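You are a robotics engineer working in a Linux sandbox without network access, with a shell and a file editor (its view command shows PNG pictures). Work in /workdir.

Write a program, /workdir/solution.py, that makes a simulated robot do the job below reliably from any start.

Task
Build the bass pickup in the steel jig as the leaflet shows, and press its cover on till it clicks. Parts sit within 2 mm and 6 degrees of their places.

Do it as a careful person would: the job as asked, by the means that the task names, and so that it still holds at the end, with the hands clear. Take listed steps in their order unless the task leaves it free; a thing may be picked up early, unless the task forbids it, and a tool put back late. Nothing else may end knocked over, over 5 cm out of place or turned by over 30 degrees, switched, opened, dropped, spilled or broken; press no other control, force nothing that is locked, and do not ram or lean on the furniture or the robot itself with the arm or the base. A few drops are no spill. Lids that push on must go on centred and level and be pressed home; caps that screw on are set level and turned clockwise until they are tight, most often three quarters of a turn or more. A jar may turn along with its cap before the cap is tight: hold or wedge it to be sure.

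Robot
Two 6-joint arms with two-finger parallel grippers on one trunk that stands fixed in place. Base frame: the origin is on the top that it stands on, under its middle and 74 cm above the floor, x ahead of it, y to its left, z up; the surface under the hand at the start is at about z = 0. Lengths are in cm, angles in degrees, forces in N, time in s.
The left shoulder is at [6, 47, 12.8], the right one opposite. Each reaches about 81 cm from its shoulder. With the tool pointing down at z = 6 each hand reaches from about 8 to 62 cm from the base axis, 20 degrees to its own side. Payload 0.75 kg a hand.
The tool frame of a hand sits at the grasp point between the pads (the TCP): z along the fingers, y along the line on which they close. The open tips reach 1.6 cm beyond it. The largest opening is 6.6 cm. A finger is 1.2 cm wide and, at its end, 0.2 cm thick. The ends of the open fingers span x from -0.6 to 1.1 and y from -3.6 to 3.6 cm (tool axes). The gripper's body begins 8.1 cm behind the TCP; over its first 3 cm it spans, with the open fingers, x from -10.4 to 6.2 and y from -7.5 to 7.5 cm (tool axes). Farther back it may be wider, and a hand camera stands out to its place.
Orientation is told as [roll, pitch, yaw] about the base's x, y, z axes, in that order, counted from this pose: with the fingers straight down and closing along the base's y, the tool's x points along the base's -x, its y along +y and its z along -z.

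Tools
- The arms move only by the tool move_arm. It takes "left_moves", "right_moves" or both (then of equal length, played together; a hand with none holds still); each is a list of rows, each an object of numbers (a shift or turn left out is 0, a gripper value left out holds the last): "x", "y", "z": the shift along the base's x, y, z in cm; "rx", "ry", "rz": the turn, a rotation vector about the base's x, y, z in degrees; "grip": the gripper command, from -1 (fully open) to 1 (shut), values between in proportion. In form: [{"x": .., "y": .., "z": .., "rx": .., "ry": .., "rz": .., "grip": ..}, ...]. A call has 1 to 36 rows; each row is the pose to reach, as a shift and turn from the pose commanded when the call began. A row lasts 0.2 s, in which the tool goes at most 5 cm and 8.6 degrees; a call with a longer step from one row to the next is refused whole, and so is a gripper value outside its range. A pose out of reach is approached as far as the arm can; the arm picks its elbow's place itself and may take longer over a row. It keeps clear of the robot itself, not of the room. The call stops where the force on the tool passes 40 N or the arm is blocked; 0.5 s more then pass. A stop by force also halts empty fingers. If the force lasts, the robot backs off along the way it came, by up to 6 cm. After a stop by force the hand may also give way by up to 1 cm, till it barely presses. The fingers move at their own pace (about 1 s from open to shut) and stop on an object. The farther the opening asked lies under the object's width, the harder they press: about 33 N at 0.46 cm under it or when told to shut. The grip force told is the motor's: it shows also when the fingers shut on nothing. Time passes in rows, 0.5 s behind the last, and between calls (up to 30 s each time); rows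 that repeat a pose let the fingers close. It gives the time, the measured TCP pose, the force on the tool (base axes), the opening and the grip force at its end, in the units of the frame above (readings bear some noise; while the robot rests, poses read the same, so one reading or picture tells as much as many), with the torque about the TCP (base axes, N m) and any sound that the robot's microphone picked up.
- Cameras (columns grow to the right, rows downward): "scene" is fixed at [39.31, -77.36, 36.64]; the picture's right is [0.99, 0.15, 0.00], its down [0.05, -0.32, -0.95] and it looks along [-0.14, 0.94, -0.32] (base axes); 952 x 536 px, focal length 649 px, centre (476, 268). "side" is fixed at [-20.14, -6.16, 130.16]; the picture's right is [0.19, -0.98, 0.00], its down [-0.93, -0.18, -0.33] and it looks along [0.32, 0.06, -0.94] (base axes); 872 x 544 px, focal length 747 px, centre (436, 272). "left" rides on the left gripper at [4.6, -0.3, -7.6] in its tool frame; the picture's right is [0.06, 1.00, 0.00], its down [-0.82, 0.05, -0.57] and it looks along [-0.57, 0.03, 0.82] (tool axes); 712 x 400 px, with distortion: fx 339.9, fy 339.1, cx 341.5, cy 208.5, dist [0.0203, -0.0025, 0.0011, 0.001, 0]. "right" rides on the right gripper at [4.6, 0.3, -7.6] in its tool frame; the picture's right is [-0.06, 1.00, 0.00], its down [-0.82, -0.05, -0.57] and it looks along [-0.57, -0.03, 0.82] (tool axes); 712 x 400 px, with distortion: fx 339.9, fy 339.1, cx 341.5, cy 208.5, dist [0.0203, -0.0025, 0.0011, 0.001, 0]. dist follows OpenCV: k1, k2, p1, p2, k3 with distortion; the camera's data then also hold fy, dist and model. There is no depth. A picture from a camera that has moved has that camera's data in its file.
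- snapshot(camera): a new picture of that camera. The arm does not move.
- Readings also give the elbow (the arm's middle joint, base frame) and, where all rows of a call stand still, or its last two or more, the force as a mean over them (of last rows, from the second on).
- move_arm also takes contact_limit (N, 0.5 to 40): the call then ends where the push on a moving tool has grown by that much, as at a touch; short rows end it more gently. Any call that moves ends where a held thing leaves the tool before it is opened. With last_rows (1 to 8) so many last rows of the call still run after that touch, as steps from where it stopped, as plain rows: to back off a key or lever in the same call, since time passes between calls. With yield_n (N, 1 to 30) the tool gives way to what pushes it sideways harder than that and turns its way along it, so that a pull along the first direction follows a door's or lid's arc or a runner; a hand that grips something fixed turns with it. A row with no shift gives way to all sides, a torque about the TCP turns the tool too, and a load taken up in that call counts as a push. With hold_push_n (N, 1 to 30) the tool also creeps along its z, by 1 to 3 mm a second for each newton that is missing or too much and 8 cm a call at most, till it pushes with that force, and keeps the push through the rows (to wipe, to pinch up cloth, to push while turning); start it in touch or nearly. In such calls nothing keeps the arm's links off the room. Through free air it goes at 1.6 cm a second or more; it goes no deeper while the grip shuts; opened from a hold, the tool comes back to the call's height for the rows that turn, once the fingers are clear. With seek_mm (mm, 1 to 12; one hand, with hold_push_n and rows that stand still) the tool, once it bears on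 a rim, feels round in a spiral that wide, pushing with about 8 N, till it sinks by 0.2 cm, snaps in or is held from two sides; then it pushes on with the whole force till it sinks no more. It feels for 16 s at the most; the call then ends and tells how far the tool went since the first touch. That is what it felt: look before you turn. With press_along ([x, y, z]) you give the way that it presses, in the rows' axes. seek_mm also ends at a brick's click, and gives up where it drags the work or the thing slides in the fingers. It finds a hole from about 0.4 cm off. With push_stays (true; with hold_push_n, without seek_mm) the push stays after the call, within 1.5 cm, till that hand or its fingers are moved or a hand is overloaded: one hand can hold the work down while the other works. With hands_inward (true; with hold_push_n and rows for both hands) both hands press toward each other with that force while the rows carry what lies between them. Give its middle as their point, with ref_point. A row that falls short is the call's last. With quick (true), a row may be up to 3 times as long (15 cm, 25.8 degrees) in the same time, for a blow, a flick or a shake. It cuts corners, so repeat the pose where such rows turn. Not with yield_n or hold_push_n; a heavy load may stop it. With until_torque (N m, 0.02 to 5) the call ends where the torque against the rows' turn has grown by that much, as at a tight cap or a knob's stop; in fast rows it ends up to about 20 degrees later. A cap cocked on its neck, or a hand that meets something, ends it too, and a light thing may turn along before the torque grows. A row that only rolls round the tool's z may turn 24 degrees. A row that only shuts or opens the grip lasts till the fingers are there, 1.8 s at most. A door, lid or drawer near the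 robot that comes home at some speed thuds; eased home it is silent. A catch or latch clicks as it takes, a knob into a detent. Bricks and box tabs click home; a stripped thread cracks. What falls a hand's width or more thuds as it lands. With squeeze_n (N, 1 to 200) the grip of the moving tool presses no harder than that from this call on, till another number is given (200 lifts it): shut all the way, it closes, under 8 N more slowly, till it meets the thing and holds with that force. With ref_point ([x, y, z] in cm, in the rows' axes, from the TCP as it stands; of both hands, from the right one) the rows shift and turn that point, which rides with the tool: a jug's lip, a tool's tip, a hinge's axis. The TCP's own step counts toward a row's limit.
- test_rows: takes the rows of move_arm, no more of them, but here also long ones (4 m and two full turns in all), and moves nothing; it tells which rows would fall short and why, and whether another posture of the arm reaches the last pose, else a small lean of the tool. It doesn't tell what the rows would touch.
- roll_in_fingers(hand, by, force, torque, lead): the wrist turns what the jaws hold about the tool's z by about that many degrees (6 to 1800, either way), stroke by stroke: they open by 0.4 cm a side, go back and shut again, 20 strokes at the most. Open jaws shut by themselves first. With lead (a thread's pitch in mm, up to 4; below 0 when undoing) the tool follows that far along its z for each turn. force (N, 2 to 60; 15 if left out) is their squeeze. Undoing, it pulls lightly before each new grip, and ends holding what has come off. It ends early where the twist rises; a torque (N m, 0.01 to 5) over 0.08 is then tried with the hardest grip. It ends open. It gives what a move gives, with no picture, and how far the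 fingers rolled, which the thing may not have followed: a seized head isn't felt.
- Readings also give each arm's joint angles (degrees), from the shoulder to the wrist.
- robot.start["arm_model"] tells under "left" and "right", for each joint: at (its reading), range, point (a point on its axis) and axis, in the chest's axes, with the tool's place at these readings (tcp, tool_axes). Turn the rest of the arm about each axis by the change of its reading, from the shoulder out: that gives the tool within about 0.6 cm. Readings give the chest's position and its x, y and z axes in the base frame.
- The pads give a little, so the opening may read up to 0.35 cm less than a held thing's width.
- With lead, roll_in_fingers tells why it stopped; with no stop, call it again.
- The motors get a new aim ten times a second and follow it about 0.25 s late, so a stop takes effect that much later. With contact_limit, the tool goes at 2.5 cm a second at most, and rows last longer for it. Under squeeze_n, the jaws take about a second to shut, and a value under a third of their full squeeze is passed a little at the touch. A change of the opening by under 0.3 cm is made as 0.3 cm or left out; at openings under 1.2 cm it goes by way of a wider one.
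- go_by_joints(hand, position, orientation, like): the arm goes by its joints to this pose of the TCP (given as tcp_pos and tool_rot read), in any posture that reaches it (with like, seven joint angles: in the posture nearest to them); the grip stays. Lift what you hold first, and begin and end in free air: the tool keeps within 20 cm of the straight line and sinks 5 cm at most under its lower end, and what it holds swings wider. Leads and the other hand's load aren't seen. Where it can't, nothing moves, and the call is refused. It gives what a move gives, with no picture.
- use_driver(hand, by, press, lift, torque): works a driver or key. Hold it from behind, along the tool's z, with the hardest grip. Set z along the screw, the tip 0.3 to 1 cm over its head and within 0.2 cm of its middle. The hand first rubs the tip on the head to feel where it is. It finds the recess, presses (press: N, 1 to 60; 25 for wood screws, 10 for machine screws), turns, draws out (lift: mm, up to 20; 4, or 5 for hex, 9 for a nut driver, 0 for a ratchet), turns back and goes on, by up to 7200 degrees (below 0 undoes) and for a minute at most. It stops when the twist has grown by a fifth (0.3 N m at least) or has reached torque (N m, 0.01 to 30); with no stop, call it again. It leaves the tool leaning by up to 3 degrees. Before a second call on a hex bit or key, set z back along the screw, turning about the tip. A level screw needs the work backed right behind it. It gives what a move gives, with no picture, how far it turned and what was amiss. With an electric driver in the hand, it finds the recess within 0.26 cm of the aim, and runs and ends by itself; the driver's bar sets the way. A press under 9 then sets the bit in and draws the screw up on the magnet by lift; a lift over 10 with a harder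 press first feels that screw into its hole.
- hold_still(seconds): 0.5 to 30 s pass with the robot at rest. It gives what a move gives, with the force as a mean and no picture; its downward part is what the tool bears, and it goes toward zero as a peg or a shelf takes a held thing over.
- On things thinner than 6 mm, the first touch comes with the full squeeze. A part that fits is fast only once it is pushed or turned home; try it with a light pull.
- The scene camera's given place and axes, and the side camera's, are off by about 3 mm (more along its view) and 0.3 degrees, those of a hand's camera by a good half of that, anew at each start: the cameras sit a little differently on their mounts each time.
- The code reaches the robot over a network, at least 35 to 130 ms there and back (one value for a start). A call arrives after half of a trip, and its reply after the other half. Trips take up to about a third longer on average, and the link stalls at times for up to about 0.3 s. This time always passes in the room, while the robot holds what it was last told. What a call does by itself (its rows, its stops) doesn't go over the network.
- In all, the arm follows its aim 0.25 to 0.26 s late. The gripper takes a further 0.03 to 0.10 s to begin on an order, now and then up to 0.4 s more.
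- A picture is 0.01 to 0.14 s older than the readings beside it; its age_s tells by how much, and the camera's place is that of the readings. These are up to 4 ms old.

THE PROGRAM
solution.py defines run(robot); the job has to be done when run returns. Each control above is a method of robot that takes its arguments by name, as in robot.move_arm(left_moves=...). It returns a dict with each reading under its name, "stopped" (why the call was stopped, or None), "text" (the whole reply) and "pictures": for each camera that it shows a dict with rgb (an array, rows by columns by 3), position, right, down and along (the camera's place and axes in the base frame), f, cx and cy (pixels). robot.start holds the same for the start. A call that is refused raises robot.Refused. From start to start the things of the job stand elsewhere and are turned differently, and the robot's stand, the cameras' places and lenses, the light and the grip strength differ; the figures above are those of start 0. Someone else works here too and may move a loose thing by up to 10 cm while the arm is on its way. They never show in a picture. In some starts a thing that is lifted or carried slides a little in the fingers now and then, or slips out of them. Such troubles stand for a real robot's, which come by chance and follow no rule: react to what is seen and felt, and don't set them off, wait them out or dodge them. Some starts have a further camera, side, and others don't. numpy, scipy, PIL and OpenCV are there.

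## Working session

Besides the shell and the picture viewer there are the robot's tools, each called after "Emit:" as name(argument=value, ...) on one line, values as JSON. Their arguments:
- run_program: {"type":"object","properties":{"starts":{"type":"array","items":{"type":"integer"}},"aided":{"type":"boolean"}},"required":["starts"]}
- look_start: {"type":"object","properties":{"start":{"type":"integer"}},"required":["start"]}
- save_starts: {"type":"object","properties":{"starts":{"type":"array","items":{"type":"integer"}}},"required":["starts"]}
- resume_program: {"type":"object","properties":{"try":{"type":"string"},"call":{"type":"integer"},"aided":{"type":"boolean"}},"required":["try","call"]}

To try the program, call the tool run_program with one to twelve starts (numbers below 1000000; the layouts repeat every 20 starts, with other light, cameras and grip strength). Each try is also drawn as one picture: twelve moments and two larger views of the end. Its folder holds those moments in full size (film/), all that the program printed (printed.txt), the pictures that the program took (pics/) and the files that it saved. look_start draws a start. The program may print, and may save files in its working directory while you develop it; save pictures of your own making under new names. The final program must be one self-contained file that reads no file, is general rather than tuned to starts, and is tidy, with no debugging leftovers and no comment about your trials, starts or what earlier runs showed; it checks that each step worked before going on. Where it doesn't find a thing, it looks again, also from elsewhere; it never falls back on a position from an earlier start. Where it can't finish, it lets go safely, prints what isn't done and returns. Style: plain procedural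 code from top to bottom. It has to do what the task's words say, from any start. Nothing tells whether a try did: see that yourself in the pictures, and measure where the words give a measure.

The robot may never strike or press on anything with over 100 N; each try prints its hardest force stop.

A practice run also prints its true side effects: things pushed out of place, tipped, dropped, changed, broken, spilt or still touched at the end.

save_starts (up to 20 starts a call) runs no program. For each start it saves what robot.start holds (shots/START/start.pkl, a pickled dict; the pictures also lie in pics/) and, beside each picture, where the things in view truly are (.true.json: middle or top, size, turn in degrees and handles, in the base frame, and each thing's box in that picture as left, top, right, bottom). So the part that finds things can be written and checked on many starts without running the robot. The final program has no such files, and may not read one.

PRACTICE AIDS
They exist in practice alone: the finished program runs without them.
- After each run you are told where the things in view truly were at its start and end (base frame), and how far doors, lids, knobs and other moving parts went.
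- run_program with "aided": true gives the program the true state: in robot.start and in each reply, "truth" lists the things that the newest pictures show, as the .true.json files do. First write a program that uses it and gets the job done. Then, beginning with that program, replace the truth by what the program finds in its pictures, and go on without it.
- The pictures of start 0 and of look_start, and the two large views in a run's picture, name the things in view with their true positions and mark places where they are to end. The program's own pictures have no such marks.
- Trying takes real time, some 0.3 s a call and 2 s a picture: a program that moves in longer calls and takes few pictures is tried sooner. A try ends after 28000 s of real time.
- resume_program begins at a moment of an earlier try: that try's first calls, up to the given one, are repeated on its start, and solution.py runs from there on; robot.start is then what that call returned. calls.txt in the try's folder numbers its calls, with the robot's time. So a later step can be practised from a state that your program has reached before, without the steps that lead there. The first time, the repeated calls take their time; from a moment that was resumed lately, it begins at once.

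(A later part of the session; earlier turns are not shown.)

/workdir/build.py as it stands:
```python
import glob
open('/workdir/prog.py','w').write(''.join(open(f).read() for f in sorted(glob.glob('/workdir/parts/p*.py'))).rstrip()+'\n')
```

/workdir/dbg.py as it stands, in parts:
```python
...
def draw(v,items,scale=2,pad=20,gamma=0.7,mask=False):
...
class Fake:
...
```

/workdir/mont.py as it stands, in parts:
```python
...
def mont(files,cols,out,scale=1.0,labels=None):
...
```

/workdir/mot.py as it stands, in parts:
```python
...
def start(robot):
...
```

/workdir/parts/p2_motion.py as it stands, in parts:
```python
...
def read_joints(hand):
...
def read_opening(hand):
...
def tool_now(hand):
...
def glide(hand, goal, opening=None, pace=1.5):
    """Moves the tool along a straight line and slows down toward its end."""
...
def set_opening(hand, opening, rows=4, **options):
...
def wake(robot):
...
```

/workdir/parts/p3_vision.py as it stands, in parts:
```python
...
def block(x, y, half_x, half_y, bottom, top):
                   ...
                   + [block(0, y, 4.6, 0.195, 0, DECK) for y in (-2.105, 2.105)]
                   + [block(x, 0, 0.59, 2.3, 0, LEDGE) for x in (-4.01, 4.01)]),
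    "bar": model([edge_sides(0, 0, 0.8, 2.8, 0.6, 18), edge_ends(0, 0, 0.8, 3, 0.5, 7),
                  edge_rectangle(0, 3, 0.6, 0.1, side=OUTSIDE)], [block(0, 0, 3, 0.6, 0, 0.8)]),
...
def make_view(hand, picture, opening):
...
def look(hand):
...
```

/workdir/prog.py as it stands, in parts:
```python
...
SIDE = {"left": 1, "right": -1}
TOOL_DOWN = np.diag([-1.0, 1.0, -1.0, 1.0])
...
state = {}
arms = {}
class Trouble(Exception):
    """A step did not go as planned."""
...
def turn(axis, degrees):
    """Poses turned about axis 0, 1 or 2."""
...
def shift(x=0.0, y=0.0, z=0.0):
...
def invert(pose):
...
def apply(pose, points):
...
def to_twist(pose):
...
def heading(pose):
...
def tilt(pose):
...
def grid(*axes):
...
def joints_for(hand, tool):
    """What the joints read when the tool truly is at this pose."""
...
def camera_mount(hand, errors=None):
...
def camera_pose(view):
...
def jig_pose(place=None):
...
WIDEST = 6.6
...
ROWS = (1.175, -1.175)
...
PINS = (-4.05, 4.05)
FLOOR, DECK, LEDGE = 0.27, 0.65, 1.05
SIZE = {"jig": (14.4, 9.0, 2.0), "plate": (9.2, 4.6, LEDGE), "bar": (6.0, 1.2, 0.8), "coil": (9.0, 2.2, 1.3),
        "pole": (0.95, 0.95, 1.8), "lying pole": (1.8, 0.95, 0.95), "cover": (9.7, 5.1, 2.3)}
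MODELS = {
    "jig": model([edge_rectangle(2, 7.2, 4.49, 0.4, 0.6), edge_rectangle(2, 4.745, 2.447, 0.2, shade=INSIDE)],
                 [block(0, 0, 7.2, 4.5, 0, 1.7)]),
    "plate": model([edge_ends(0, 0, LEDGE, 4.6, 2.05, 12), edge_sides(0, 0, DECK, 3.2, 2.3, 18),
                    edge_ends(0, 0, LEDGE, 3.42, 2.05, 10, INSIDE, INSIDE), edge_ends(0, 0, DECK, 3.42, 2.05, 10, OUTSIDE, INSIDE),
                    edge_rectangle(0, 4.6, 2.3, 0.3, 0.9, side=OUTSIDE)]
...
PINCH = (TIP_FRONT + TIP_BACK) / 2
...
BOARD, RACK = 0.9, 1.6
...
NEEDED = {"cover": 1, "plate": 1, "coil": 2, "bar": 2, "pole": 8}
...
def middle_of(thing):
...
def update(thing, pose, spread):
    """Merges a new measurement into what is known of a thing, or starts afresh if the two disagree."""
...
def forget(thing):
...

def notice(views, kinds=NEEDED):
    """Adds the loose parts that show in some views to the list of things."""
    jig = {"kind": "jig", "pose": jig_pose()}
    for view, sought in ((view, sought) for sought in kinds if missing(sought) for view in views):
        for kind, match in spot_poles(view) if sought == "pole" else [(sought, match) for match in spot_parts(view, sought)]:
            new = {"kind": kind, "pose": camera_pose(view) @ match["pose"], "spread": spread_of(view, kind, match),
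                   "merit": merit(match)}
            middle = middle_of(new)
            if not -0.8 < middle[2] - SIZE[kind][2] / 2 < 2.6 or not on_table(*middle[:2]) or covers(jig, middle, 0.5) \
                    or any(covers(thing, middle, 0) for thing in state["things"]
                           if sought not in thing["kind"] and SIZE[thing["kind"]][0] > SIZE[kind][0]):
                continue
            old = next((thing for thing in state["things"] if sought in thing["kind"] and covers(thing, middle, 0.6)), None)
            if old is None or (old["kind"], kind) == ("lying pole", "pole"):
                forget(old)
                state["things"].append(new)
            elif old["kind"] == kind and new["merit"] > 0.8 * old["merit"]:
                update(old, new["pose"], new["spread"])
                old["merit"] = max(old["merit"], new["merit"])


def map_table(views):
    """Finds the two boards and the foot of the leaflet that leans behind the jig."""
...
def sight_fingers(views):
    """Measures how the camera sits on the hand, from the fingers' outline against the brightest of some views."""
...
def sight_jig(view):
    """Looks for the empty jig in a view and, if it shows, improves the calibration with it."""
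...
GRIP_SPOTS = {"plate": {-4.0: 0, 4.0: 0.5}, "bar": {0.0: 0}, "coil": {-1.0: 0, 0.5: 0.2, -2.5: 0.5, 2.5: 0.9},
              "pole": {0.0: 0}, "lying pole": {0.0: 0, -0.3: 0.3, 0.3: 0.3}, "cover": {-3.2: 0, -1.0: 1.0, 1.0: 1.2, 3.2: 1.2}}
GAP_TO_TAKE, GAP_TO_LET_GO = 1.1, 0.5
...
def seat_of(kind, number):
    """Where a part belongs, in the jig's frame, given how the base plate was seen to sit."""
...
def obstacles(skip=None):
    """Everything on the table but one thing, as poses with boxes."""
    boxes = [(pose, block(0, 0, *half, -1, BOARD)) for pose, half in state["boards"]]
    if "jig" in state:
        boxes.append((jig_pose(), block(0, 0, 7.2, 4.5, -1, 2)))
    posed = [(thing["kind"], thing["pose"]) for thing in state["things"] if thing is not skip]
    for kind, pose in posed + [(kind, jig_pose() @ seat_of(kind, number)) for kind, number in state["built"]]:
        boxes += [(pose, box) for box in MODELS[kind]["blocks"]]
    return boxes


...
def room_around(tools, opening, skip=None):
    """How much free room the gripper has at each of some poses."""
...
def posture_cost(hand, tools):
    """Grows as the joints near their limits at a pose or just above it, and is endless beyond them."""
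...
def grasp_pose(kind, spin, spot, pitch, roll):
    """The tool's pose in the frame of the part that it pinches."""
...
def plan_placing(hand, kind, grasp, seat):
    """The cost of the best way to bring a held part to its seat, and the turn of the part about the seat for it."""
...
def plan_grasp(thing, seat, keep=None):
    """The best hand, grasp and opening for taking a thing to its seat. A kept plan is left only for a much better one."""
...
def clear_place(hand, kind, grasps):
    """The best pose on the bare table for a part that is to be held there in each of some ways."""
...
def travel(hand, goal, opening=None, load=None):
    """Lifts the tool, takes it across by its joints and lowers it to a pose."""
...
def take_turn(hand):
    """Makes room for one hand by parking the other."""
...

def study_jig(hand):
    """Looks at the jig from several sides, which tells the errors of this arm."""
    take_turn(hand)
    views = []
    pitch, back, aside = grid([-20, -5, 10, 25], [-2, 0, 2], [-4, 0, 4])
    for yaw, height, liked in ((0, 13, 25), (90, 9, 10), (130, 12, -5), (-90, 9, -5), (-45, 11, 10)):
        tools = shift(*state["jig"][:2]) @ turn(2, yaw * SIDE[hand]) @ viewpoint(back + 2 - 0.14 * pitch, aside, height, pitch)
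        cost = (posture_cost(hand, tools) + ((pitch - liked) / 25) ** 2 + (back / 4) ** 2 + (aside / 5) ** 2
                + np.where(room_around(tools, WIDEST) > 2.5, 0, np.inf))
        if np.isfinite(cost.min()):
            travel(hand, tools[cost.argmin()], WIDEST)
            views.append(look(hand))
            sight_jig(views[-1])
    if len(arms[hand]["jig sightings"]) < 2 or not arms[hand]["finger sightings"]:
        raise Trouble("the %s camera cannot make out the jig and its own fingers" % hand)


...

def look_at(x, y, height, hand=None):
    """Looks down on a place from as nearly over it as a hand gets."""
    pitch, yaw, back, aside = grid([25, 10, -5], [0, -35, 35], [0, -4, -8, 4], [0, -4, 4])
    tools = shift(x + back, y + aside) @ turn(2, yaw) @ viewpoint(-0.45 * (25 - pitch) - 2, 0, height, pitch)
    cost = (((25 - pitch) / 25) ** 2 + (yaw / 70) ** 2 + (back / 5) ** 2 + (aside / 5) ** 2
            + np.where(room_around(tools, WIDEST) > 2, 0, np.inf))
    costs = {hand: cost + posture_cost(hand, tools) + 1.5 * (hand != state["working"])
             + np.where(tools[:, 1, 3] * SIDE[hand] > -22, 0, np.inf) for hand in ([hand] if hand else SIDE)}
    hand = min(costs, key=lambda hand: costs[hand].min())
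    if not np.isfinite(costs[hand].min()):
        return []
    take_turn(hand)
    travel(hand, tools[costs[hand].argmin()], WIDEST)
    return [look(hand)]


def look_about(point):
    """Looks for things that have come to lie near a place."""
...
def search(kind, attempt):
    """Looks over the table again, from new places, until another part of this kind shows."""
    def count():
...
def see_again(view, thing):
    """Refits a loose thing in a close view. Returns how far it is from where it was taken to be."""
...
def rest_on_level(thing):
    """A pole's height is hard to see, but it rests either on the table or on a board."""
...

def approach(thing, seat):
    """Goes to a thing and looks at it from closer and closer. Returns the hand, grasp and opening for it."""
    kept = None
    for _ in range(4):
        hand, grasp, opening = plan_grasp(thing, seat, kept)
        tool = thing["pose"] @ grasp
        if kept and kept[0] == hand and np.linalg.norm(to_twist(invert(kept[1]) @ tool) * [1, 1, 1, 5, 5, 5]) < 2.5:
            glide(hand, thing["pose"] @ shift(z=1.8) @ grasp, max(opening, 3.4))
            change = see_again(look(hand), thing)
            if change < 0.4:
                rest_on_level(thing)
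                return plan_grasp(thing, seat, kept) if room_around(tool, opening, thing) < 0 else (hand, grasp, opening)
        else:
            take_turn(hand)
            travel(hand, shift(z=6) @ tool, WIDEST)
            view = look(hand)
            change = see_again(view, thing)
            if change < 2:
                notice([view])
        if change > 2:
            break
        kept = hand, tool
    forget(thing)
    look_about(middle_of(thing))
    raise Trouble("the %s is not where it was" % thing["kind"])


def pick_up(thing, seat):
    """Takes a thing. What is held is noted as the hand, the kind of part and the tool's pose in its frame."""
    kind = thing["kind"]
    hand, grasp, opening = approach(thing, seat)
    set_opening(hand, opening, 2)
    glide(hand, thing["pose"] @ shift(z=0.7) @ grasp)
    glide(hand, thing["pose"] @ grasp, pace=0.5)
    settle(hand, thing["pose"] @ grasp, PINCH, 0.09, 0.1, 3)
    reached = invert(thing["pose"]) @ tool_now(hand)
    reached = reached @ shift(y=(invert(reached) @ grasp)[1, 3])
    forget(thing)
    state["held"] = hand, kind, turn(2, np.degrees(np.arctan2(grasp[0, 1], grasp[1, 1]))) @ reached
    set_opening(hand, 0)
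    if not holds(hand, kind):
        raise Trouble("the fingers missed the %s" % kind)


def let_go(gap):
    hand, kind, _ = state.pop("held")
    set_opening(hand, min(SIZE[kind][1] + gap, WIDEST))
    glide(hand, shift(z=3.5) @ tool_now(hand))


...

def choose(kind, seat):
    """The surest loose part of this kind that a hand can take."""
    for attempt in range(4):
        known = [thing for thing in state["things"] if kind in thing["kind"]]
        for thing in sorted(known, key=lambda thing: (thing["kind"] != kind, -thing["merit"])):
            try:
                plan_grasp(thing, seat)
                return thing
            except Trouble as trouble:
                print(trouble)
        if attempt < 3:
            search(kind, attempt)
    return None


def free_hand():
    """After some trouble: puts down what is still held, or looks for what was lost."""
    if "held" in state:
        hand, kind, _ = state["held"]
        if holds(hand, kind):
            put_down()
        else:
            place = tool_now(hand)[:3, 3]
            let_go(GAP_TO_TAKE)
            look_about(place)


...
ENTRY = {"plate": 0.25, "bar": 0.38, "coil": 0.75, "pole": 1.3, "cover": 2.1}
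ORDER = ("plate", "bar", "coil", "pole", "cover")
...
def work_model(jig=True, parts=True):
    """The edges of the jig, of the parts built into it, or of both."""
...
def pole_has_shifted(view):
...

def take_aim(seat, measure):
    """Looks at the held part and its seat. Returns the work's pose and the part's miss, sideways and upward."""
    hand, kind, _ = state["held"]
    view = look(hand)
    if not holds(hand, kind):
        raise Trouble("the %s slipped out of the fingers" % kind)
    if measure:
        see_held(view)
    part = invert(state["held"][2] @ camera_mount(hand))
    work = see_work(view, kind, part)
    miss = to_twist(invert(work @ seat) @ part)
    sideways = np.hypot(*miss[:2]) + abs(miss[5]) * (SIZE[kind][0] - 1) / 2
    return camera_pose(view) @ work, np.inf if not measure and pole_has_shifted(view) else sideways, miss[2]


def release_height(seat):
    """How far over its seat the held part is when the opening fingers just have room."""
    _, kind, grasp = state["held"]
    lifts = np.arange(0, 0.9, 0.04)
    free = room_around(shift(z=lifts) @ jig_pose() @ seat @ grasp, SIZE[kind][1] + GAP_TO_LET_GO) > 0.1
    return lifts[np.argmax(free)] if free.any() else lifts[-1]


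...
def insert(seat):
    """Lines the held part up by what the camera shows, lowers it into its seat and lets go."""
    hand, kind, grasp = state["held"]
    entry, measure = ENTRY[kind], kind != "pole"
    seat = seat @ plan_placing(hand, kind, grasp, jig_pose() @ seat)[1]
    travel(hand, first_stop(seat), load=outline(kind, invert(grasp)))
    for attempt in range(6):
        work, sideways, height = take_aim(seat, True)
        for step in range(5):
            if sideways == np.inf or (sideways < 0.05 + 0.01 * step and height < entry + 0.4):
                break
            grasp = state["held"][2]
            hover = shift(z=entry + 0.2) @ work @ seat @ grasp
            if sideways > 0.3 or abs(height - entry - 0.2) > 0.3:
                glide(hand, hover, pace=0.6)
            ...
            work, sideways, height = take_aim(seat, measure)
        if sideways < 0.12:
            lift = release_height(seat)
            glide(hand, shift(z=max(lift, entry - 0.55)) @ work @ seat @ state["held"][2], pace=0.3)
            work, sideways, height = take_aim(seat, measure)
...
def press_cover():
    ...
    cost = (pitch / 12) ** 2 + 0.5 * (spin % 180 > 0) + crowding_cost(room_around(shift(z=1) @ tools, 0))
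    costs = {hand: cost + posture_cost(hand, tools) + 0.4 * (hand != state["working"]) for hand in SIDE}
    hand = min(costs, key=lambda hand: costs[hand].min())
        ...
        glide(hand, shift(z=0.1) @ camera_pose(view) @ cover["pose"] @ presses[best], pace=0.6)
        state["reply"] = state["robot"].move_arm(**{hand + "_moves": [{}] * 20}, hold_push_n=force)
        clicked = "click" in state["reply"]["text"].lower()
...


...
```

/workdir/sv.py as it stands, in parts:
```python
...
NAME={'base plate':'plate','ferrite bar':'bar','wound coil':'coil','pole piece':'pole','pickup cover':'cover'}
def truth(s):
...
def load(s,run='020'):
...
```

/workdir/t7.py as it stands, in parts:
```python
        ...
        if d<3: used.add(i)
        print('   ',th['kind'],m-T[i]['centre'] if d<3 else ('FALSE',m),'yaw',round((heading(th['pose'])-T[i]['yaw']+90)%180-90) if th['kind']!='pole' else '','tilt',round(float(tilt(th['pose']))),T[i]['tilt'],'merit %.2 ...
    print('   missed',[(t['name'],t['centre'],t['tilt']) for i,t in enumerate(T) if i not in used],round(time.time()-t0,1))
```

```bash
cd /workdir; cat > ed.py <<'E'
def sub(p,old,new):
    p=find(p);s=open(p).read();assert s.count(old)==1,(old,s.count(old));open(p,'w').write(s.replace(old,new))
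def between(p,a,b,new):
    p=find(p);s=open(p).read();i=s.index(a);j=s.index(b,i) if b else len(s);open(p,'w').write(s[:i]+new+s[j:])
def find(n):
    import glob;return glob.glob(f'/workdir/parts/p{n}_*.py')[0]
E
python3 - <<'E'
from ed import *
between(7,'def approach','def pick_up','''def approach(thing, seat):
    """Goes to a thing and looks at it from closer and closer. Returns the hand, grasp and opening for it."""
    kept, sure = None, False
    for _ in range(7):
        hand, grasp, opening = plan_grasp(thing, seat, kept)
        tool = thing["pose"] @ grasp
        near = kept and kept[0] == hand and np.linalg.norm(to_twist(invert(kept[1]) @ tool) * [1, 1, 1, 5, 5, 5]) < 2.5
        if near and sure:
            return hand, grasp, opening
        if near:
            glide(hand, thing["pose"] @ shift(z=1.8) @ grasp, max(opening, 3.4))
        else:
            take_turn(hand)
            travel(hand, shift(z=6) @ tool, WIDEST)
        view = look(hand)
        change = see_again(view, thing)
        if change > 2:
            break
        if near:
            rest_on_level(thing)
        else:
            notice([view], skip=thing)
        kept, sure = (hand, tool), near and change < 0.4
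    forget(thing)
    look_about(middle_of(thing))
    raise Trouble("the %s is not where it was" % thing["kind"])


''')
sub(4,'def notice(views, kinds=NEEDED):','def notice(views, skip=None):')
sub(4,'for sought in kinds if missing','for sought in NEEDED if missing')
sub(4,'''            elif old["kind"] == kind and new["merit"]''','''            elif old is not skip and old["kind"] == kind and new["merit"]''')
sub(4,'''if old is None or (old["kind"], kind) == ("lying pole", "pole"):''','''if old is None or (old is not skip and (old["kind"], kind) == ("lying pole", "pole")):''')
sub(7,'set_opening(hand, min(SIZE[kind][1] + gap, WIDEST))','set_opening(hand, min(max(SIZE[kind][1], read_opening(hand)) + gap, WIDEST))')
sub(3,'''                   + [block(x, 0, 0.59, 2.3, 0, LEDGE) for x in (-4.01, 4.01)]),''','''                   + [block(x, 0, 0.59, 2.3, 0, LEDGE) for x in (-4.01, 4.01)]
                   + [block(x, y, 0.15, 0.15, 0, 1.8) for x in PINS for y in ROWS]),''')
sub(6,'def look_at(x, y, height, hand=None):','def look_at(x, y, height):')
sub(6,'for hand in ([hand] if hand else SIDE)}','for hand in SIDE}')
between(7,'def choose','def free_hand','''def choose(kind, seat):
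    """The surest loose part of this kind that a hand can take. Looks over the table again while there is none."""
    for attempt in range(4):
        if attempt:
            state["things"] = [thing for thing in state["things"] if kind not in thing["kind"] or "lean" in thing]
            search(kind, attempt)
        known = [thing for thing in state["things"] if kind in thing["kind"]]
        for thing in sorted(known, key=lambda thing: (thing["kind"] != kind, -thing["merit"])):
            try:
                plan_grasp(thing, seat)
                return thing
            except Trouble as trouble:
                print(trouble)
                for other in state["things"]:
                    if other not in known and np.linalg.norm(middle_of(other) - middle_of(thing)) < 6:
                        forget(other)
    return None


'''.replace('if other not in known and','if kind not in other["kind"] and'))
sub(7,'def take_aim(seat, measure):','def take_aim(seat, measure, wary=False):')
sub(7,'abs(miss[5]) * (SIZE[kind][0] - 1) / 2','abs(miss[5]) * max(SIZE[kind][0] - 1, 0) / 2')
sub(7,'np.inf if not measure and pole_has_shifted(view) else sideways','np.inf if wary and pole_has_shifted(view) else sideways')
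sub(7,'''    return lifts[np.argmax(free)] if free.any() else lifts[-1]
''','''    if not free.any() or lifts[np.argmax(free)] > ENTRY[kind] + 0.15:
        raise Trouble("the %s is held so that the fingers have no room" % kind)
    return lifts[np.argmax(free)]
''')
sub(7,'lifts = np.arange(0, 0.9, 0.04)','lifts = np.arange(0, 1.1, 0.04)')
sub(7,'''        work, sideways, height = take_aim(seat, True)
''','''        work, sideways, height = take_aim(seat, True)
        lift, wary = release_height(seat), kind == "pole" and attempt < 3
''')
s=open(find(7)).read().replace('take_aim(seat, measure)\n','take_aim(seat, measure, wary)\n').replace('            lift = release_height(seat)\n','').replace('[{}] * 20}, hold_push_n=force','[{"z": 0}] * 20}, hold_push_n=force');open(find(7),'w').write(s)
E
python3 build.py
cat > t8.py <<'E'
# planner feasibility from the truth
from sv import *
import time
JX={0:(30,3),2:(30,3),11:(30,3),1:(25,8),15:(25,8),3:(20,3),4:(20,3),17:(20,3),19:(20,3),5:(30,-2),6:(15,-2),7:(30,8),8:(30,8),9:(25,-2),18:(25,-2),10:(35,8),12:(25,3),13:(15,8),14:(30,13),16:(15,3)}
def world(s):
    wake(Fake(pickle.load(open(f'shots/{s}/start.pkl','rb'))))
    j=JX[s];state['jig']=np.array([*j,90.]);state['leaflet']=j[0]+17.4,j[1]-22,j[1]+22
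    state['boards']=[(shift(j[0]+2,j[1]+d),np.array([12.5,8.5])) for d in (20.5,-20.5)]
    for t in truth(s):
        if t['name']=='pole board': state['boards'][1]=(shift(*t['centre'][:2])@turn(2,t['yaw']),np.array(t['size'][:2])/2)
    for t in truth(s):
        if t['name'] in NAME:
            k=NAME[t['name']]
            c=np.array(t['centre']);h=t['size'][2]/2;R=np.eye(4)
            b=min(state['boards'],key=lambda b:np.linalg.norm(b[0][:2,3]-c[:2]));d=c[:2]-b[0][:2,3]
            if t['tilt']>60:
                state['things'].append(dict(kind='lying pole',pose=shift(*c[:2])@turn(2,0 if abs(d[0])-12.5>abs(d[1])-8.5 else 90),merit=1));continue
            if t['tilt']>1:
                R=turn(1,t['tilt']*np.sign(d[0])) if abs(d[0])-12.5>abs(d[1])-8.5 else turn(0,-t['tilt']*np.sign(d[1]))
            state['things'].append(dict(kind=k,pose=shift(*c)@R@turn(2,t['yaw'])@shift(z=-h),merit=1))
def pit(g): return round(np.degrees(np.arcsin(g[2,0])))
if __name__=='__main__':
  for s in (map(int,sys.argv[1:]) if len(sys.argv)>1 else range(20)):
    world(s);out=[];t0=time.time()
    for kind in ORDER:
        for n,th in enumerate(sorted([t for t in state['things'] if kind in t['kind']],key=lambda t:t['kind']!=kind)):
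            seat=seat_of(kind,n)
            try:
                h,g,o=plan_grasp(th,jig_pose()@seat);state['working']=h
                if th['kind']=='lying pole':
                    forget(th);g=turn(2,np.degrees(np.arctan2(g[0,1],g[1,1])))@g;txt='LY %s%d'%(h[0],pit(g))
                    if tilt(g@TOOL_DOWN)<30:
                        P=clear_place(h,'lying pole',(g,grasp_pose('lying pole',0,0,36,0)));h,g,o=plan_grasp(dict(th,pose=P),jig_pose()@seat)
                        g=turn(2,np.degrees(np.arctan2(g[0,1],g[1,1])))@g;txt+=' lay %s %s%d'%(P[:2,3],h[0],pit(g))
                    g=shift(z=0.9)@turn(1,-90)@shift(z=-0.475)@g;P=clear_place(h,'pole',(g,));txt+=' stand %s %d %d'%(P[:2,3],heading(P),pit(g))
                    h,g,o=plan_grasp(dict(th,kind='pole',pose=P),jig_pose()@seat);out.append(txt)
                c,way=plan_placing(h,kind,g,jig_pose()@seat)
                pin=(g@[*PINCH,1]);ax=g[:3,:3]
                state['held']=h,kind,g;lift=release_height(seat@way)
                out.append('%s:%s p%d r%d u%.0f c%.1f l%.1f'%(kind[:2],h[0],pit(g),round(np.degrees(np.arcsin(ax[2,1]))),-pin[0]*np.sign(ax[0,0]),c,lift) if kind!='pole' else '%s%d'%(h[0],pit(g)))
            except Trouble as e: out.append('**%s FAIL %s %s'%(kind,th['pose'][:2,3],e))
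            forget(th);state['built'].append((kind,n))
    print(s,'|'.join(out),round(time.time()-t0,1))
E
python3 t8.py
```

```text
0 pl:l p0 r0 u-4 c0.0 l0.0|ba:l p0 r0 u0 c0.0 l0.1|ba:l p0 r0 u0 c0.0 l0.1|co:l p0 r0 u-1 c0.0 l0.0|co:l p0 r0 u-1 c0.1 l0.4|r8|r8|r8|r8|r8|r8|r8|r8|co:r p0 r0 u-3 c0.0 l0.0 2.8
1 pl:l p0 r0 u-4 c0.0 l0.0|ba:l p0 r0 u0 c0.0 l0.1|ba:l p0 r0 u0 c0.0 l0.1|co:l p0 r0 u-1 c0.0 l0.0|co:l p8 r0 u-1 c0.1 l0.4|l8|r8|r8|r16|r8|r8|r16|r16|co:r p0 r0 u-3 c0.1 l0.0 2.8
2 pl:l p0 r0 u-4 c0.0 l0.0|ba:l p0 r0 u0 c0.0 l0.1|ba:l p0 r0 u0 c0.0 l0.1|co:l p0 r0 u-1 c0.0 l0.0|co:l p0 r0 u-1 c0.1 l0.4|r8|r8|r8|r8|r8|r8|r8|r8|co:r p0 r0 u-3 c0.0 l0.0 2.6
3 pl:l p0 r0 u-4 c0.0 l0.0|ba:l p8 r0 u-0 c0.0 l0.1|ba:l p0 r0 u0 c0.0 l0.1|co:l p0 r0 u-1 c0.0 l0.0|co:l p0 r0 u-1 c0.1 l0.4|l16|r24|r16|r24|r8|r16|r8|LY r0 lay [ 41. -28.] r36 stand [ 41. -24.] 119 -54|r8|co:r p0 r0 u-3 c0.0 l0.0 3.9
4 pl:l p0 r0 u-4 c0.0 l0.0|ba:l p8 r0 u-0 c0.0 l0.1|ba:l p0 r0 u0 c0.0 l0.1|co:l p0 r0 u-1 c0.0 l0.0|co:l p0 r0 u-1 c0.1 l0.4|r8|r16|r24|r8|r8|r8|r8|LY r0 lay [ 41. -26.] r36 stand [ 39. -24.] 59 -54|r8|co:r p0 r0 u-3 c0.0 l0.0 4.2
5 pl:l p0 r0 u-4 c0.0 l0.0|ba:l p0 r0 u0 c0.0 l0.1|ba:l p0 r0 u0 c0.0 l0.1|co:l p0 r0 u-1 c0.0 l0.0|co:l p0 r0 u-1 c0.1 l0.4|r16|r8|r8|r8|r16|r8|r8|r8|co:r p0 r0 u-3 c0.0 l0.0 2.9
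6 pl:l p-24 r0 u-4 c0.8 l0.0|ba:l p31 r10 u0 c0.1 l0.4|ba:l p24 r0 u-0 c0.6 l0.2|co:l p32 r0 u3 c1.9 l0.0|co:l p24 r0 u0 c0.7 l0.4|l24|r32|r24|r16|r8|r8|r16|**pole FAIL [ 18.5 -31.2] neither hand can take the lying pole where it lies|co:r p-16 r0 u-3 c0.7 l0.0 2.6
7 pl:l p0 r0 u-4 c0.0 l0.0|ba:l p0 r0 u0 c0.0 l0.1|ba:l p0 r0 u0 c0.0 l0.1|co:l p0 r0 u-1 c0.0 l0.0|co:l p0 r0 u-1 c0.1 l0.4|r8|r8|r16|r16|r8|r16|LY r0 lay [ 27. -26.] r36 stand [ 15. -10.] 119 -54|r16|LY r36 stand [ 15. -10.] 119 -54|r24|co:r p-8 r0 u-3 c0.0 l0.0 5.0
8 pl:l p0 r0 u-4 c0.0 l0.0|ba:l p0 r0 u0 c0.0 l0.1|ba:l p0 r0 u0 c0.0 l0.1|co:l p0 r0 u-1 c0.0 l0.0|co:l p0 r0 u-1 c0.1 l0.4|l16|r8|r16|r16|r8|r16|r16|LY r0 lay [ 35. -26.] r36 stand [ 35. -26.] 90 -54|r24|co:r p-8 r0 u-3 c0.0 l0.0 4.5
9 pl:l p0 r0 u-4 c0.0 l0.0|ba:l p0 r0 u0 c0.0 l0.1|ba:l p0 r0 u0 c0.0 l0.1|co:l p8 r0 u-1 c0.0 l0.0|co:l p0 r0 u-1 c0.1 l0.4|l24|r8|r8|r8|r8|r8|r8|r8|co:r p0 r0 u-3 c0.0 l0.0 2.2
10 pl:l p0 r0 u-4 c0.0 l0.0|ba:l p0 r0 u0 c0.0 l0.1|ba:l p0 r0 u0 c0.0 l0.1|co:l p0 r0 u-1 c0.0 l0.0|co:l p0 r0 u-1 c0.1 l0.4|r16|r16|r16|r24|r16|r16|**pole FAIL [25.2 -2.7] neither hand can take the lying pole where it lies|LY r36 stand [ 21. -14.] 119 -54|r24|co:r p-16 r0 u-3 c0.0 l0.0 2.3
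11 pl:l p0 r0 u-4 c0.0 l0.0|ba:l p0 r0 u0 c0.0 l0.1|ba:l p0 r0 u0 c0.0 l0.1|co:l p0 r0 u-1 c0.0 l0.0|co:l p16 r0 u-1 c0.1 l0.4|r8|r8|r8|r8|r8|r16|r8|r16|co:r p0 r0 u-3 c0.0 l0.0 2.6
12 pl:l p8 r0 u4 c0.0 l0.0|ba:l p0 r0 u0 c0.0 l0.1|ba:l p0 r0 u0 c0.0 l0.1|co:l p0 r0 u-1 c0.0 l0.0|co:l p0 r0 u-1 c0.1 l0.4|r8|r8|r8|r16|r8|r8|LY r0 lay [37. -2.] r36 stand [ 45. -24.] 59 -54|r8|LY r24 lay [37. -2.] r36 stand [15. -4.] 119 -54|r8|co:r p0 r0 u-3 c0.0 l0.0 5.5
13 pl:l p-8 r0 u-4 c0.1 l0.0|ba:l p16 r5 u-0 c0.0 l0.2|ba:l p8 r0 u0 c0.0 l0.1|co:l p16 r0 u0 c0.8 l0.0|co:l p-8 r0 u-1 c0.1 l0.4|r24|r32|r32|r24|r16|r16|r16|l16|co:l p0 r-10 u-3 c0.1 l0.0 1.9
14 pl:l p0 r0 u-4 c0.0 l0.0|ba:l p0 r0 u0 c0.0 l0.1|ba:l p0 r0 u0 c0.0 l0.1|co:l p0 r0 u-1 c0.0 l0.0|co:l p0 r0 u-1 c0.1 l0.4|l16|l24|l32|l16|l24|l8|l8|l8|co:l p-16 r0 u-3 c0.0 l0.0 3.1
15 pl:l p0 r0 u-4 c0.0 l0.0|ba:l p0 r0 u0 c0.0 l0.1|ba:l p0 r0 u0 c0.0 l0.1|co:l p0 r0 u-1 c0.0 l0.0|co:l p0 r0 u-1 c0.1 l0.4|r16|r8|r8|r16|r8|r8|r16|LY r12 lay [ 33. -26.] r36 stand [ 33. -26.] 119 -54|r16|co:r p0 r0 u-3 c0.1 l0.0 4.0
16 pl:l p-16 r0 u-4 c0.5 l0.0|ba:l p24 r10 u-0 c0.1 l0.4|ba:l p8 r0 u-0 c0.7 l0.2|co:l p32 r0 u1 c0.7 l0.0|co:l p16 r0 u0 c0.3 l0.4|r16|r16|r32|r24|r16|r16|r16|r16|co:l p-16 r0 u-3 c0.6 l0.0 2.3
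17 pl:l p0 r0 u-4 c0.0 l0.0|ba:l p8 r0 u-0 c0.0 l0.1|ba:l p0 r0 u0 c0.0 l0.1|co:l p0 r0 u-1 c0.0 l0.0|co:l p0 r0 u-1 c0.1 l0.4|r8|r16|r8|r8|r8|r8|r24|LY r0 lay [ 41. -26.] r36 stand [ 39. -24.] 59 -54|r8|co:r p0 r0 u-3 c0.0 l0.0 3.5
18 pl:l p0 r0 u-4 c0.0 l0.0|ba:l p0 r0 u0 c0.0 l0.1|ba:l p0 r0 u0 c0.0 l0.1|co:l p0 r0 u-1 c0.0 l0.0|co:l p0 r0 u-1 c0.1 l0.4|r8|r8|r8|r16|r8|r8|r8|r8|co:r p0 r0 u-3 c0.0 l0.0 2.6
19 pl:l p0 r0 u-4 c0.0 l0.0|ba:l p8 r0 u-0 c0.0 l0.1|ba:l p0 r0 u0 c0.0 l0.1|co:l p0 r0 u-1 c0.0 l0.0|co:l p0 r0 u-2 c0.1 l0.4|r8|r32|r16|r16|r8|r8|r8|LY r-12 lay [ 41. -28.] r36 stand [ 39. -24.] 119 -54|r8|co:r p0 r0 u-3 c0.0 l0.0 3.8
```

```bash
cd /workdir; cat > t14.py <<'E'
from t8 import *
for s in (6,10):
    world(s);th=[t for t in state['things'] if t['kind']=='lying pole'][0];state['things']=[t for t in state['things'] if t['kind']=='cover']
    print(th['pose'][:2,3],heading(th['pose']),state['boards'][1][0][:2,3],heading(state['boards'][1][0]),state['boards'][1][1])
    for yaw in (heading(th['pose']),90-heading(th['pose'])):
      P=shift(*th['pose'][:3,3])@turn(2,yaw)
      spin,pitch=grid([0,180],[-24,-12,0,12,24,36]);T=P@grasp_pose('lying pole',spin,0*spin,pitch,0)
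      print(yaw,room_around(T,2.05),posture_cost('right',T),joints_for('right',T)[2])
E
python3 t14.py
```

```text
[ 18.5 -31.2] 90.0 [ 17.  -22.5] 0.0 [12.5  8.5]
90.0 [-0.24 -0.27 -0.28 -0.34 -0.43 -0.66 -0.39 -0.32 -0.28 -0.27 -0.24 -0.18] [0.73 0.32 0.07 0.   0.   0.   0.   0.   0.09 0.38 0.8  1.25] [ 52.27 -12.12 148.07   0.    44.05 -37.73]
0.0 [-0.72 -0.7  -0.67 -0.7  -0.72 -0.75 -0.72 -0.7  -0.67 -0.7  -0.72 -0.75] [1.47 0.25 0.07 0.   0.   0.   0.   0.   0.09 0.28  inf  inf] [ 50.86 -12.23 148.17   0.    44.06  50.86]
[25.2 -2.7] 0.0 [ 37.8 -10.9] -84.0 [ 8.5 12.5]
0.0 [-0.31 -0.32 -0.32 -0.34 -0.43 -1.24 -0.39 -0.32 -0.32 -0.32 -0.31 -0.27] [1.95 0.   0.   0.   0.   0.   0.   0.   0.   0.    inf  inf] [66.18 32.91 82.54  0.   64.54 66.18]
90.0 [-0.06  0.05  0.17  0.2   0.18  0.15  0.18  0.2   0.13  0.02 -0.13 -0.3 ] [0.   0.   0.   0.   0.03  inf 0.   0.   0.   0.   0.   0.  ] [ 66.74  33.24  81.95   0.    64.8  -23.26]
```

```bash
cd /workdir; python3 - <<'E'
from ed import *
sub(5,'"lying pole": {0.0: 0, -0.3: 0.3, 0.3: 0.3}','"lying pole": {0.0: 0, -0.3: 0.2, 0.3: 0.2, -0.55: 0.5, 0.55: 0.5}')
sub(5,'block(0, 0, *half, -1, BOARD)','block(0, 0, *half - 0.25, -1, BOARD)')
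E
python3 build.py
cat > harness.py <<'E'
"dev only: logs what prog does"
import sys,time,pickle,copy,traceback,builtins;sys.path.insert(0,'/workdir')
import numpy as np,prog
np.set_printoptions(suppress=True,precision=2,linewidth=200)
LOG=[];CALLS=[0];LINES=[];TRUTH=[[]]
NAME={'plate':'base plate','bar':'ferrite bar','coil':'wound coil','pole':'pole piece','lying pole':'pole piece','cover':'pickup cover'}
def say(*a):
    l='%4.0f #%d v%d '%(prog.state['reply']['time'],CALLS[0],len(LOG)-1)+' '.join(str(x) for x in a)
    open('log.txt','a').write(l+'\n')
def snap_state(): return copy.deepcopy(({k:v for k,v in prog.state.items() if k not in('robot','reply')},prog.arms))
def wrap(name,after=None,before=None):
    if not hasattr(prog,name): return
    f=getattr(prog,name)
    def g(*a,**k):
        if before: before(*a,**k)
        try: r=f(*a,**k)
        except prog.Trouble as e:
            if not getattr(e,'said',0): say('TROUBLE in',name,e);e.said=1
            raise
        if after: after(r,*a,**k)
        return r
    setattr(prog,name,g)
class Proxy:
    def __init__(s,r): s.r=r;s.start=r.start;s.Refused=r.Refused
    def __getattr__(s,n):
        f=getattr(s.r,n)
        def g(**k):
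            CALLS[0]+=1;r=f(**k)
            if n=='snapshot':
                h=k['camera'];p=dict(r['pictures'][h]);import cv2
                p['png']=cv2.imencode('.png',p.pop('rgb'),[cv2.IMWRITE_PNG_COMPRESSION,1])[1];TRUTH[0]=r.get('truth') or []
                LOG.append(dict(hand=h,pic=p,opening=prog.read_opening(h) if h in prog.SIDE else 0,state=snap_state(),fits=[],truth=r.get('truth'),call=CALLS[0],by=sys._getframe(2).f_code.co_name))
            elif 'hold_push_n' in k: say('PUSH',k['hold_push_n'],list(r),r['text'].replace('\n',' / '))
            elif r.get('stopped') or any(w in r['text'].lower() for w in('click','thud','sound','heard')):
                say('REPLY',n,r.get('stopped'),[l for l in r['text'].split('\n') if any(w in l.lower() for w in('click','thud','sound','heard'))])
            return r
        return g
def tw(T):
    t=prog.to_twist(T);return 'mm %s deg %s'%(np.round(t[:3]*10,1),np.round(np.degrees(t[3:]),1))
def tr(kind,pose):
    T=TRUTH[0]['things'] if isinstance(TRUTH[0],dict) else TRUTH[0]
    m=prog.apply(pose,[[0,0,0.9 if kind=='plate' else prog.SIZE[kind][2]/2]])[0]
    T=[t for t in T if t.get('name')==NAME[kind]]
    if not T: return ''
    t=min(T,key=lambda t:np.linalg.norm(m-t['centre']));return '| est-true %s tilt %.0f/%s'%(np.round(m-t['centre'],1),prog.tilt(pose),t.get('tilt'))
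def setup():
    best={};P=prog;S=prog.state
    def mer(r,m): best.setdefault('l',[]).append((r,m['share'],m['count']))
    wrap('merit',mer)
    def b():
        m=max(best.get('l',[(0,0,0)]));return 'sh %.2f/%d'%m[1:]
    def clr(*a,**k): best.clear()
    def keep(tag,shape,pose): LOG[-1]['fits'].append((tag,shape,pose))
    N={}
    def work(r,v,*a): keep('work',P.work_model(),r);N['work']='work %s %s'%(np.round((P.invert(P.jig_pose())@P.camera_pose(v)@r)[:3,3]*10,1),b())
    wrap('see_work',work,clr)
    def h0(v): clr();N['g']=S['held'][2]
    def held(r,v):
        h,k,g=S['held'];keep('held',P.HELD_POLE if k=='pole' else P.MODELS[k],P.invert(g@P.camera_mount(h)))
        say('   held',tw(N['g']@P.invert(g)),b(),'pinch',P.apply(g,[P.PINCH])[0],'w',v['opening'])
    wrap('see_held',held,h0)
    wrap('take_aim',lambda r,*a:say('  aim side %.2f h %.2f'%r[1:],N['work'],tr(S['held'][1],P.tool_now(S['held'][0])@P.invert(S['held'][2])),'F',S['reply'][S['held'][0]+'_force']))
    wrap('see_again',lambda r,v,t:(keep('again',t['kind'],P.invert(P.camera_pose(v))@t['pose']),say('  again %.2f'%r,t['kind'],P.middle_of(t),b(),tr(t['kind'],t['pose']))),clr)
    wrap('settle',lambda r,*a,**k:say('   settle mm',np.round(r[:3]*10,1),np.round(np.degrees(r[3:]),1)))
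    wrap('pick_up',lambda r,t,*a:say(' picked',S['held'][0],'w',P.read_opening(S['held'][0]),'pinch',P.apply(S['held'][2],[P.PINCH])[0],'axis',S['held'][2][:3,2],'q',P.read_joints(S['held'][0]).round(0)))
    wrap('release_height',lambda r,*a:say('   lift %.2f'%r))
    wrap('clear_place',lambda r,h,k,g:say(' place',k,r[:2,3],round(P.heading(r))))
    wrap('see_seated',lambda r,v,k,s:(r is not None and keep('insp',k,LOG[-1]['fits'][-1][2]@s@r),say(' seated',k,None if r is None else tw(r),b(),tr(k,P.jig_pose()@s@(np.eye(4) if r is None else r)))))
    wrap('measure_offset',lambda r,v:say(' offset',tw(S['offset'])))
    def check(k='press',n=0):
        say('PART',k,n);pickle.dump(snap_state(),open('ck_%d.pkl'%CALLS[0],'wb'))
    wrap('fit_part',None,check);wrap('press_cover',lambda r:say('clicked',r),check)
    def things(): return ' '.join('%s%s%.2f'%(t['kind'][:2],np.round(P.middle_of(t),1),t['merit']) for t in S['things'])
    wrap('survey',lambda r:say('survey jig',S['jig'],'leaflet',np.round(S['leaflet'],1),[(p[:2,3],round(P.heading(p)),h) for p,h in S['boards']],[len(P.arms[h]['jig sightings']) for h in P.SIDE],things()))
    wrap('look_about',lambda r,p:say(' looked about',p,things()))
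    wrap('search',lambda r,*a:say(' searched',a,things()))
    for n in ('insert','glide','travel','send','plan_grasp','approach','inspect','put_down'): wrap(n)
def go(robot,body=None):
    setup();t=time.time()
    try: (body or prog.run)(Proxy(robot))
    except Exception: print(traceback.format_exc()[-900:])
    pickle.dump(LOG,open('log.pkl','wb'))
    print('end t',prog.state['reply']['time'],'real',round(time.time()-t),'built',len(prog.state['built']))
E
cat > lg.py <<'E'
import sys;sys.path.insert(0,'/workdir')
import pickle,glob,cv2,numpy as np,prog
from dbg import *
def getlog(run,s): return pickle.load(open(glob.glob(f'/workdir/runs/{int(run):03d}_start{s}')[0]+'/log.pkl','rb'))
def restore(e):
    import copy
    st,ar=copy.deepcopy(e['state']);prog.state.clear();prog.state.update(st);prog.arms.clear();prog.arms.update(ar)
def view(e,keepstate=False):
    if not keepstate: restore(e)
    return prog.make_view(e['hand'],dict(e['pic'],rgb=cv2.imdecode(e['pic']['png'],1)),e['opening'])
def shp(s): return prog.MODELS[s] if isinstance(s,str) else s
if __name__=='__main__':
    # lg.py RUN START SCALE[:x0:y0:x1:y1] k...
    L=getlog(sys.argv[1],sys.argv[2]);ks=[int(k) for k in sys.argv[4:]];a=sys.argv[3].split(':');sc=float(a[0])
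    x0,y0,x1,y1=[int(int(v)*sc) for v in (a[1:] or (0,0,712,400))]
    ims=[draw(view(L[k]),[(shp(f[1]),f[2]) for f in L[k]['fits']],scale=sc,pad=None)[y0:y1,x0:x1] for k in ks]
    mont(ims,max(1,int(1600/(x1-x0))),'/workdir/tmp/v.png',1,ks)
E
cat > t9.py <<'E'
# replay the survey of a logged run and compare with the truth
from lg import *
from sv import *
import time
def replay(run,s):
    L=getlog(run,s);wake(Fake(pickle.load(open(f'/workdir/shots/{s%20}/start.pkl','rb'))))
    for h in SIDE: arms[h]['mount']=L[0]['state'][1][h]['mount']
    E=[]
    for e in L:
        if e['state'][0]['things']: break
        if e['by'] in('sweep','study_jig'): E.append(e)
    for h in SIDE: sight_fingers([view(e,True) for e in E if e['hand']==h][:6])
    V=[]
    for n,e in enumerate(E):
        v=view(e,True)
        if n<12 or e['by']=='study_jig': sight_jig(v)
        if e['by']=='sweep': V.append(v)
    map_table(V);return L,V
def report(s):
    T=[t for t in truth(s) if t['name'] in NAME];used=set()
    for th in state['things']:
        m=apply(th['pose'],[[0,0,0.9 if th['kind']=='plate' else SIZE[th['kind']][2]/2]])[0]
        d,i=min([(np.linalg.norm(m-t['centre']),i) for i,t in enumerate(T) if NAME[t['name']] in th['kind']])
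        if d<2: used.add(i)
        print('   ',th['kind'],m-T[i]['centre'] if d<2 else ('FALSE',m),'tilt',round(float(tilt(th['pose']))),T[i]['tilt'],'merit %.2f'%th['merit'])
    print('   missed',[(t['name'],t['centre'],t['tilt']) for i,t in enumerate(T) if i not in used])
if __name__=='__main__':
    for s in map(int,sys.argv[2:]):
        L,V=replay(sys.argv[1],s);print(s,state['jig'],state['leaflet'],[(p[:2,3],heading(p),h) for p,h in state['boards']],[t for t in truth(s) if t['name']=='pole board'])
        t0=time.time();notice(V);print(time.time()-t0)
        report(s)
E
python3 t9.py 21 0 9
```

```text
0 [29.74  3.05 89.55] (np.float64(47.75), np.float64(-19.75), np.float64(25.25)) [(array([31.8 , 23.45]), np.float64(89.3704071044922), array([ 8.56, 12.52])), (array([ 32.28, -17.54]), np.float64(89.02897644042969), array([ 8.54, 12.49]))] [{'name': 'pole board', 'centre': [32.8, -17.5, 0.7], 'size': [17.0, 25.0, 1.3], 'yaw': -90.0, 'tilt': 0, 'foot_top_z': [0.0, 1.3], 'box': [496, 185, 608, 326]}]
12.697823762893677
    cover [-0.32 -0.07  0.1 ] tilt 9 10 merit 0.94
    plate [-0.1  -0.01 -0.09] tilt 2 0 merit 0.89
    coil [-0.08  0.12 -0.04] tilt 12 10 merit 0.89
    coil [-0.21 -0.09 -0.08] tilt 9 21 merit 0.84
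    bar [-0.14  0.12 -0.18] tilt 0 0 merit 0.84
    bar [-0.11  0.03 -0.51] tilt 0 0 merit 0.84
    pole [-0.4   0.07  0.05] tilt 0 0 merit 0.71
    pole [-0.45  0.1   0.03] tilt 0 0 merit 0.71
    pole [-0.52  0.1   0.  ] tilt 0 0 merit 0.71
    pole [-0.4  -0.05  0.04] tilt 0 0 merit 0.71
    pole [-0.4  -0.06  0.01] tilt 0 0 merit 0.71
    pole [-0.44 -0.1  -0.06] tilt 0 0 merit 0.71
    pole [-0.46 -0.07  0.03] tilt 0 0 merit 0.71
    pole [-0.37 -0.05  0.  ] tilt 0 0 merit 0.71
   missed []
9 [24.66 -1.91 90.28] (np.float64(42.75), np.float64(-23.75), np.float64(20.5)) [(array([26.58, 18.69]), np.float64(0.6437456607818602), array([12.54,  8.57])), (array([ 26.88, -22.38]), np.float64(90.0), array([ 8.5, 12.5]))] [{'name': 'pole board', 'centre': [27.0, -22.5, 0.7], 'size': [17.0, 25.0, 1.3], 'yaw': -90.0, 'tilt': 0, 'foot_top_z': [0.0, 1.3], 'box': [480, 152, 632, 321]}]
8.835749864578247
    cover [-0.23  0.11  0.2 ] tilt 1 0 merit 0.94
    plate [-0.5   0.21 -0.06] tilt 2 0 merit 0.85
    coil [-0.51  0.17  0.19] tilt 27 29 merit 0.88
    coil [-0.37  0.07 -0.04] tilt 2 0 merit 0.80
    bar [-0.5  -0.03 -0.28] tilt 0 0 merit 0.87
    bar [-0.5   0.22 -0.55] tilt 0 0 merit 0.78
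    pole [-0.28  0.1   0.06] tilt 0 0 merit 0.71
    pole [-0.25  0.02  0.01] tilt 0 0 merit 0.71
    pole [-0.22 -0.04  0.02] tilt 0 0 merit 0.71
    pole [-0.19  0.04  0.07] tilt 0 0 merit 0.71
    pole [-0.16  0.06  0.07] tilt 0 0 merit 0.71
    pole [-0.32 -0.07 -0.01] tilt 0 0 merit 0.71
    pole [-0.18  0.19  0.05] tilt 0 0 merit 0.71
    pole [-0.11  0.12  0.04] tilt 0 0 merit 0.71
   missed []
```

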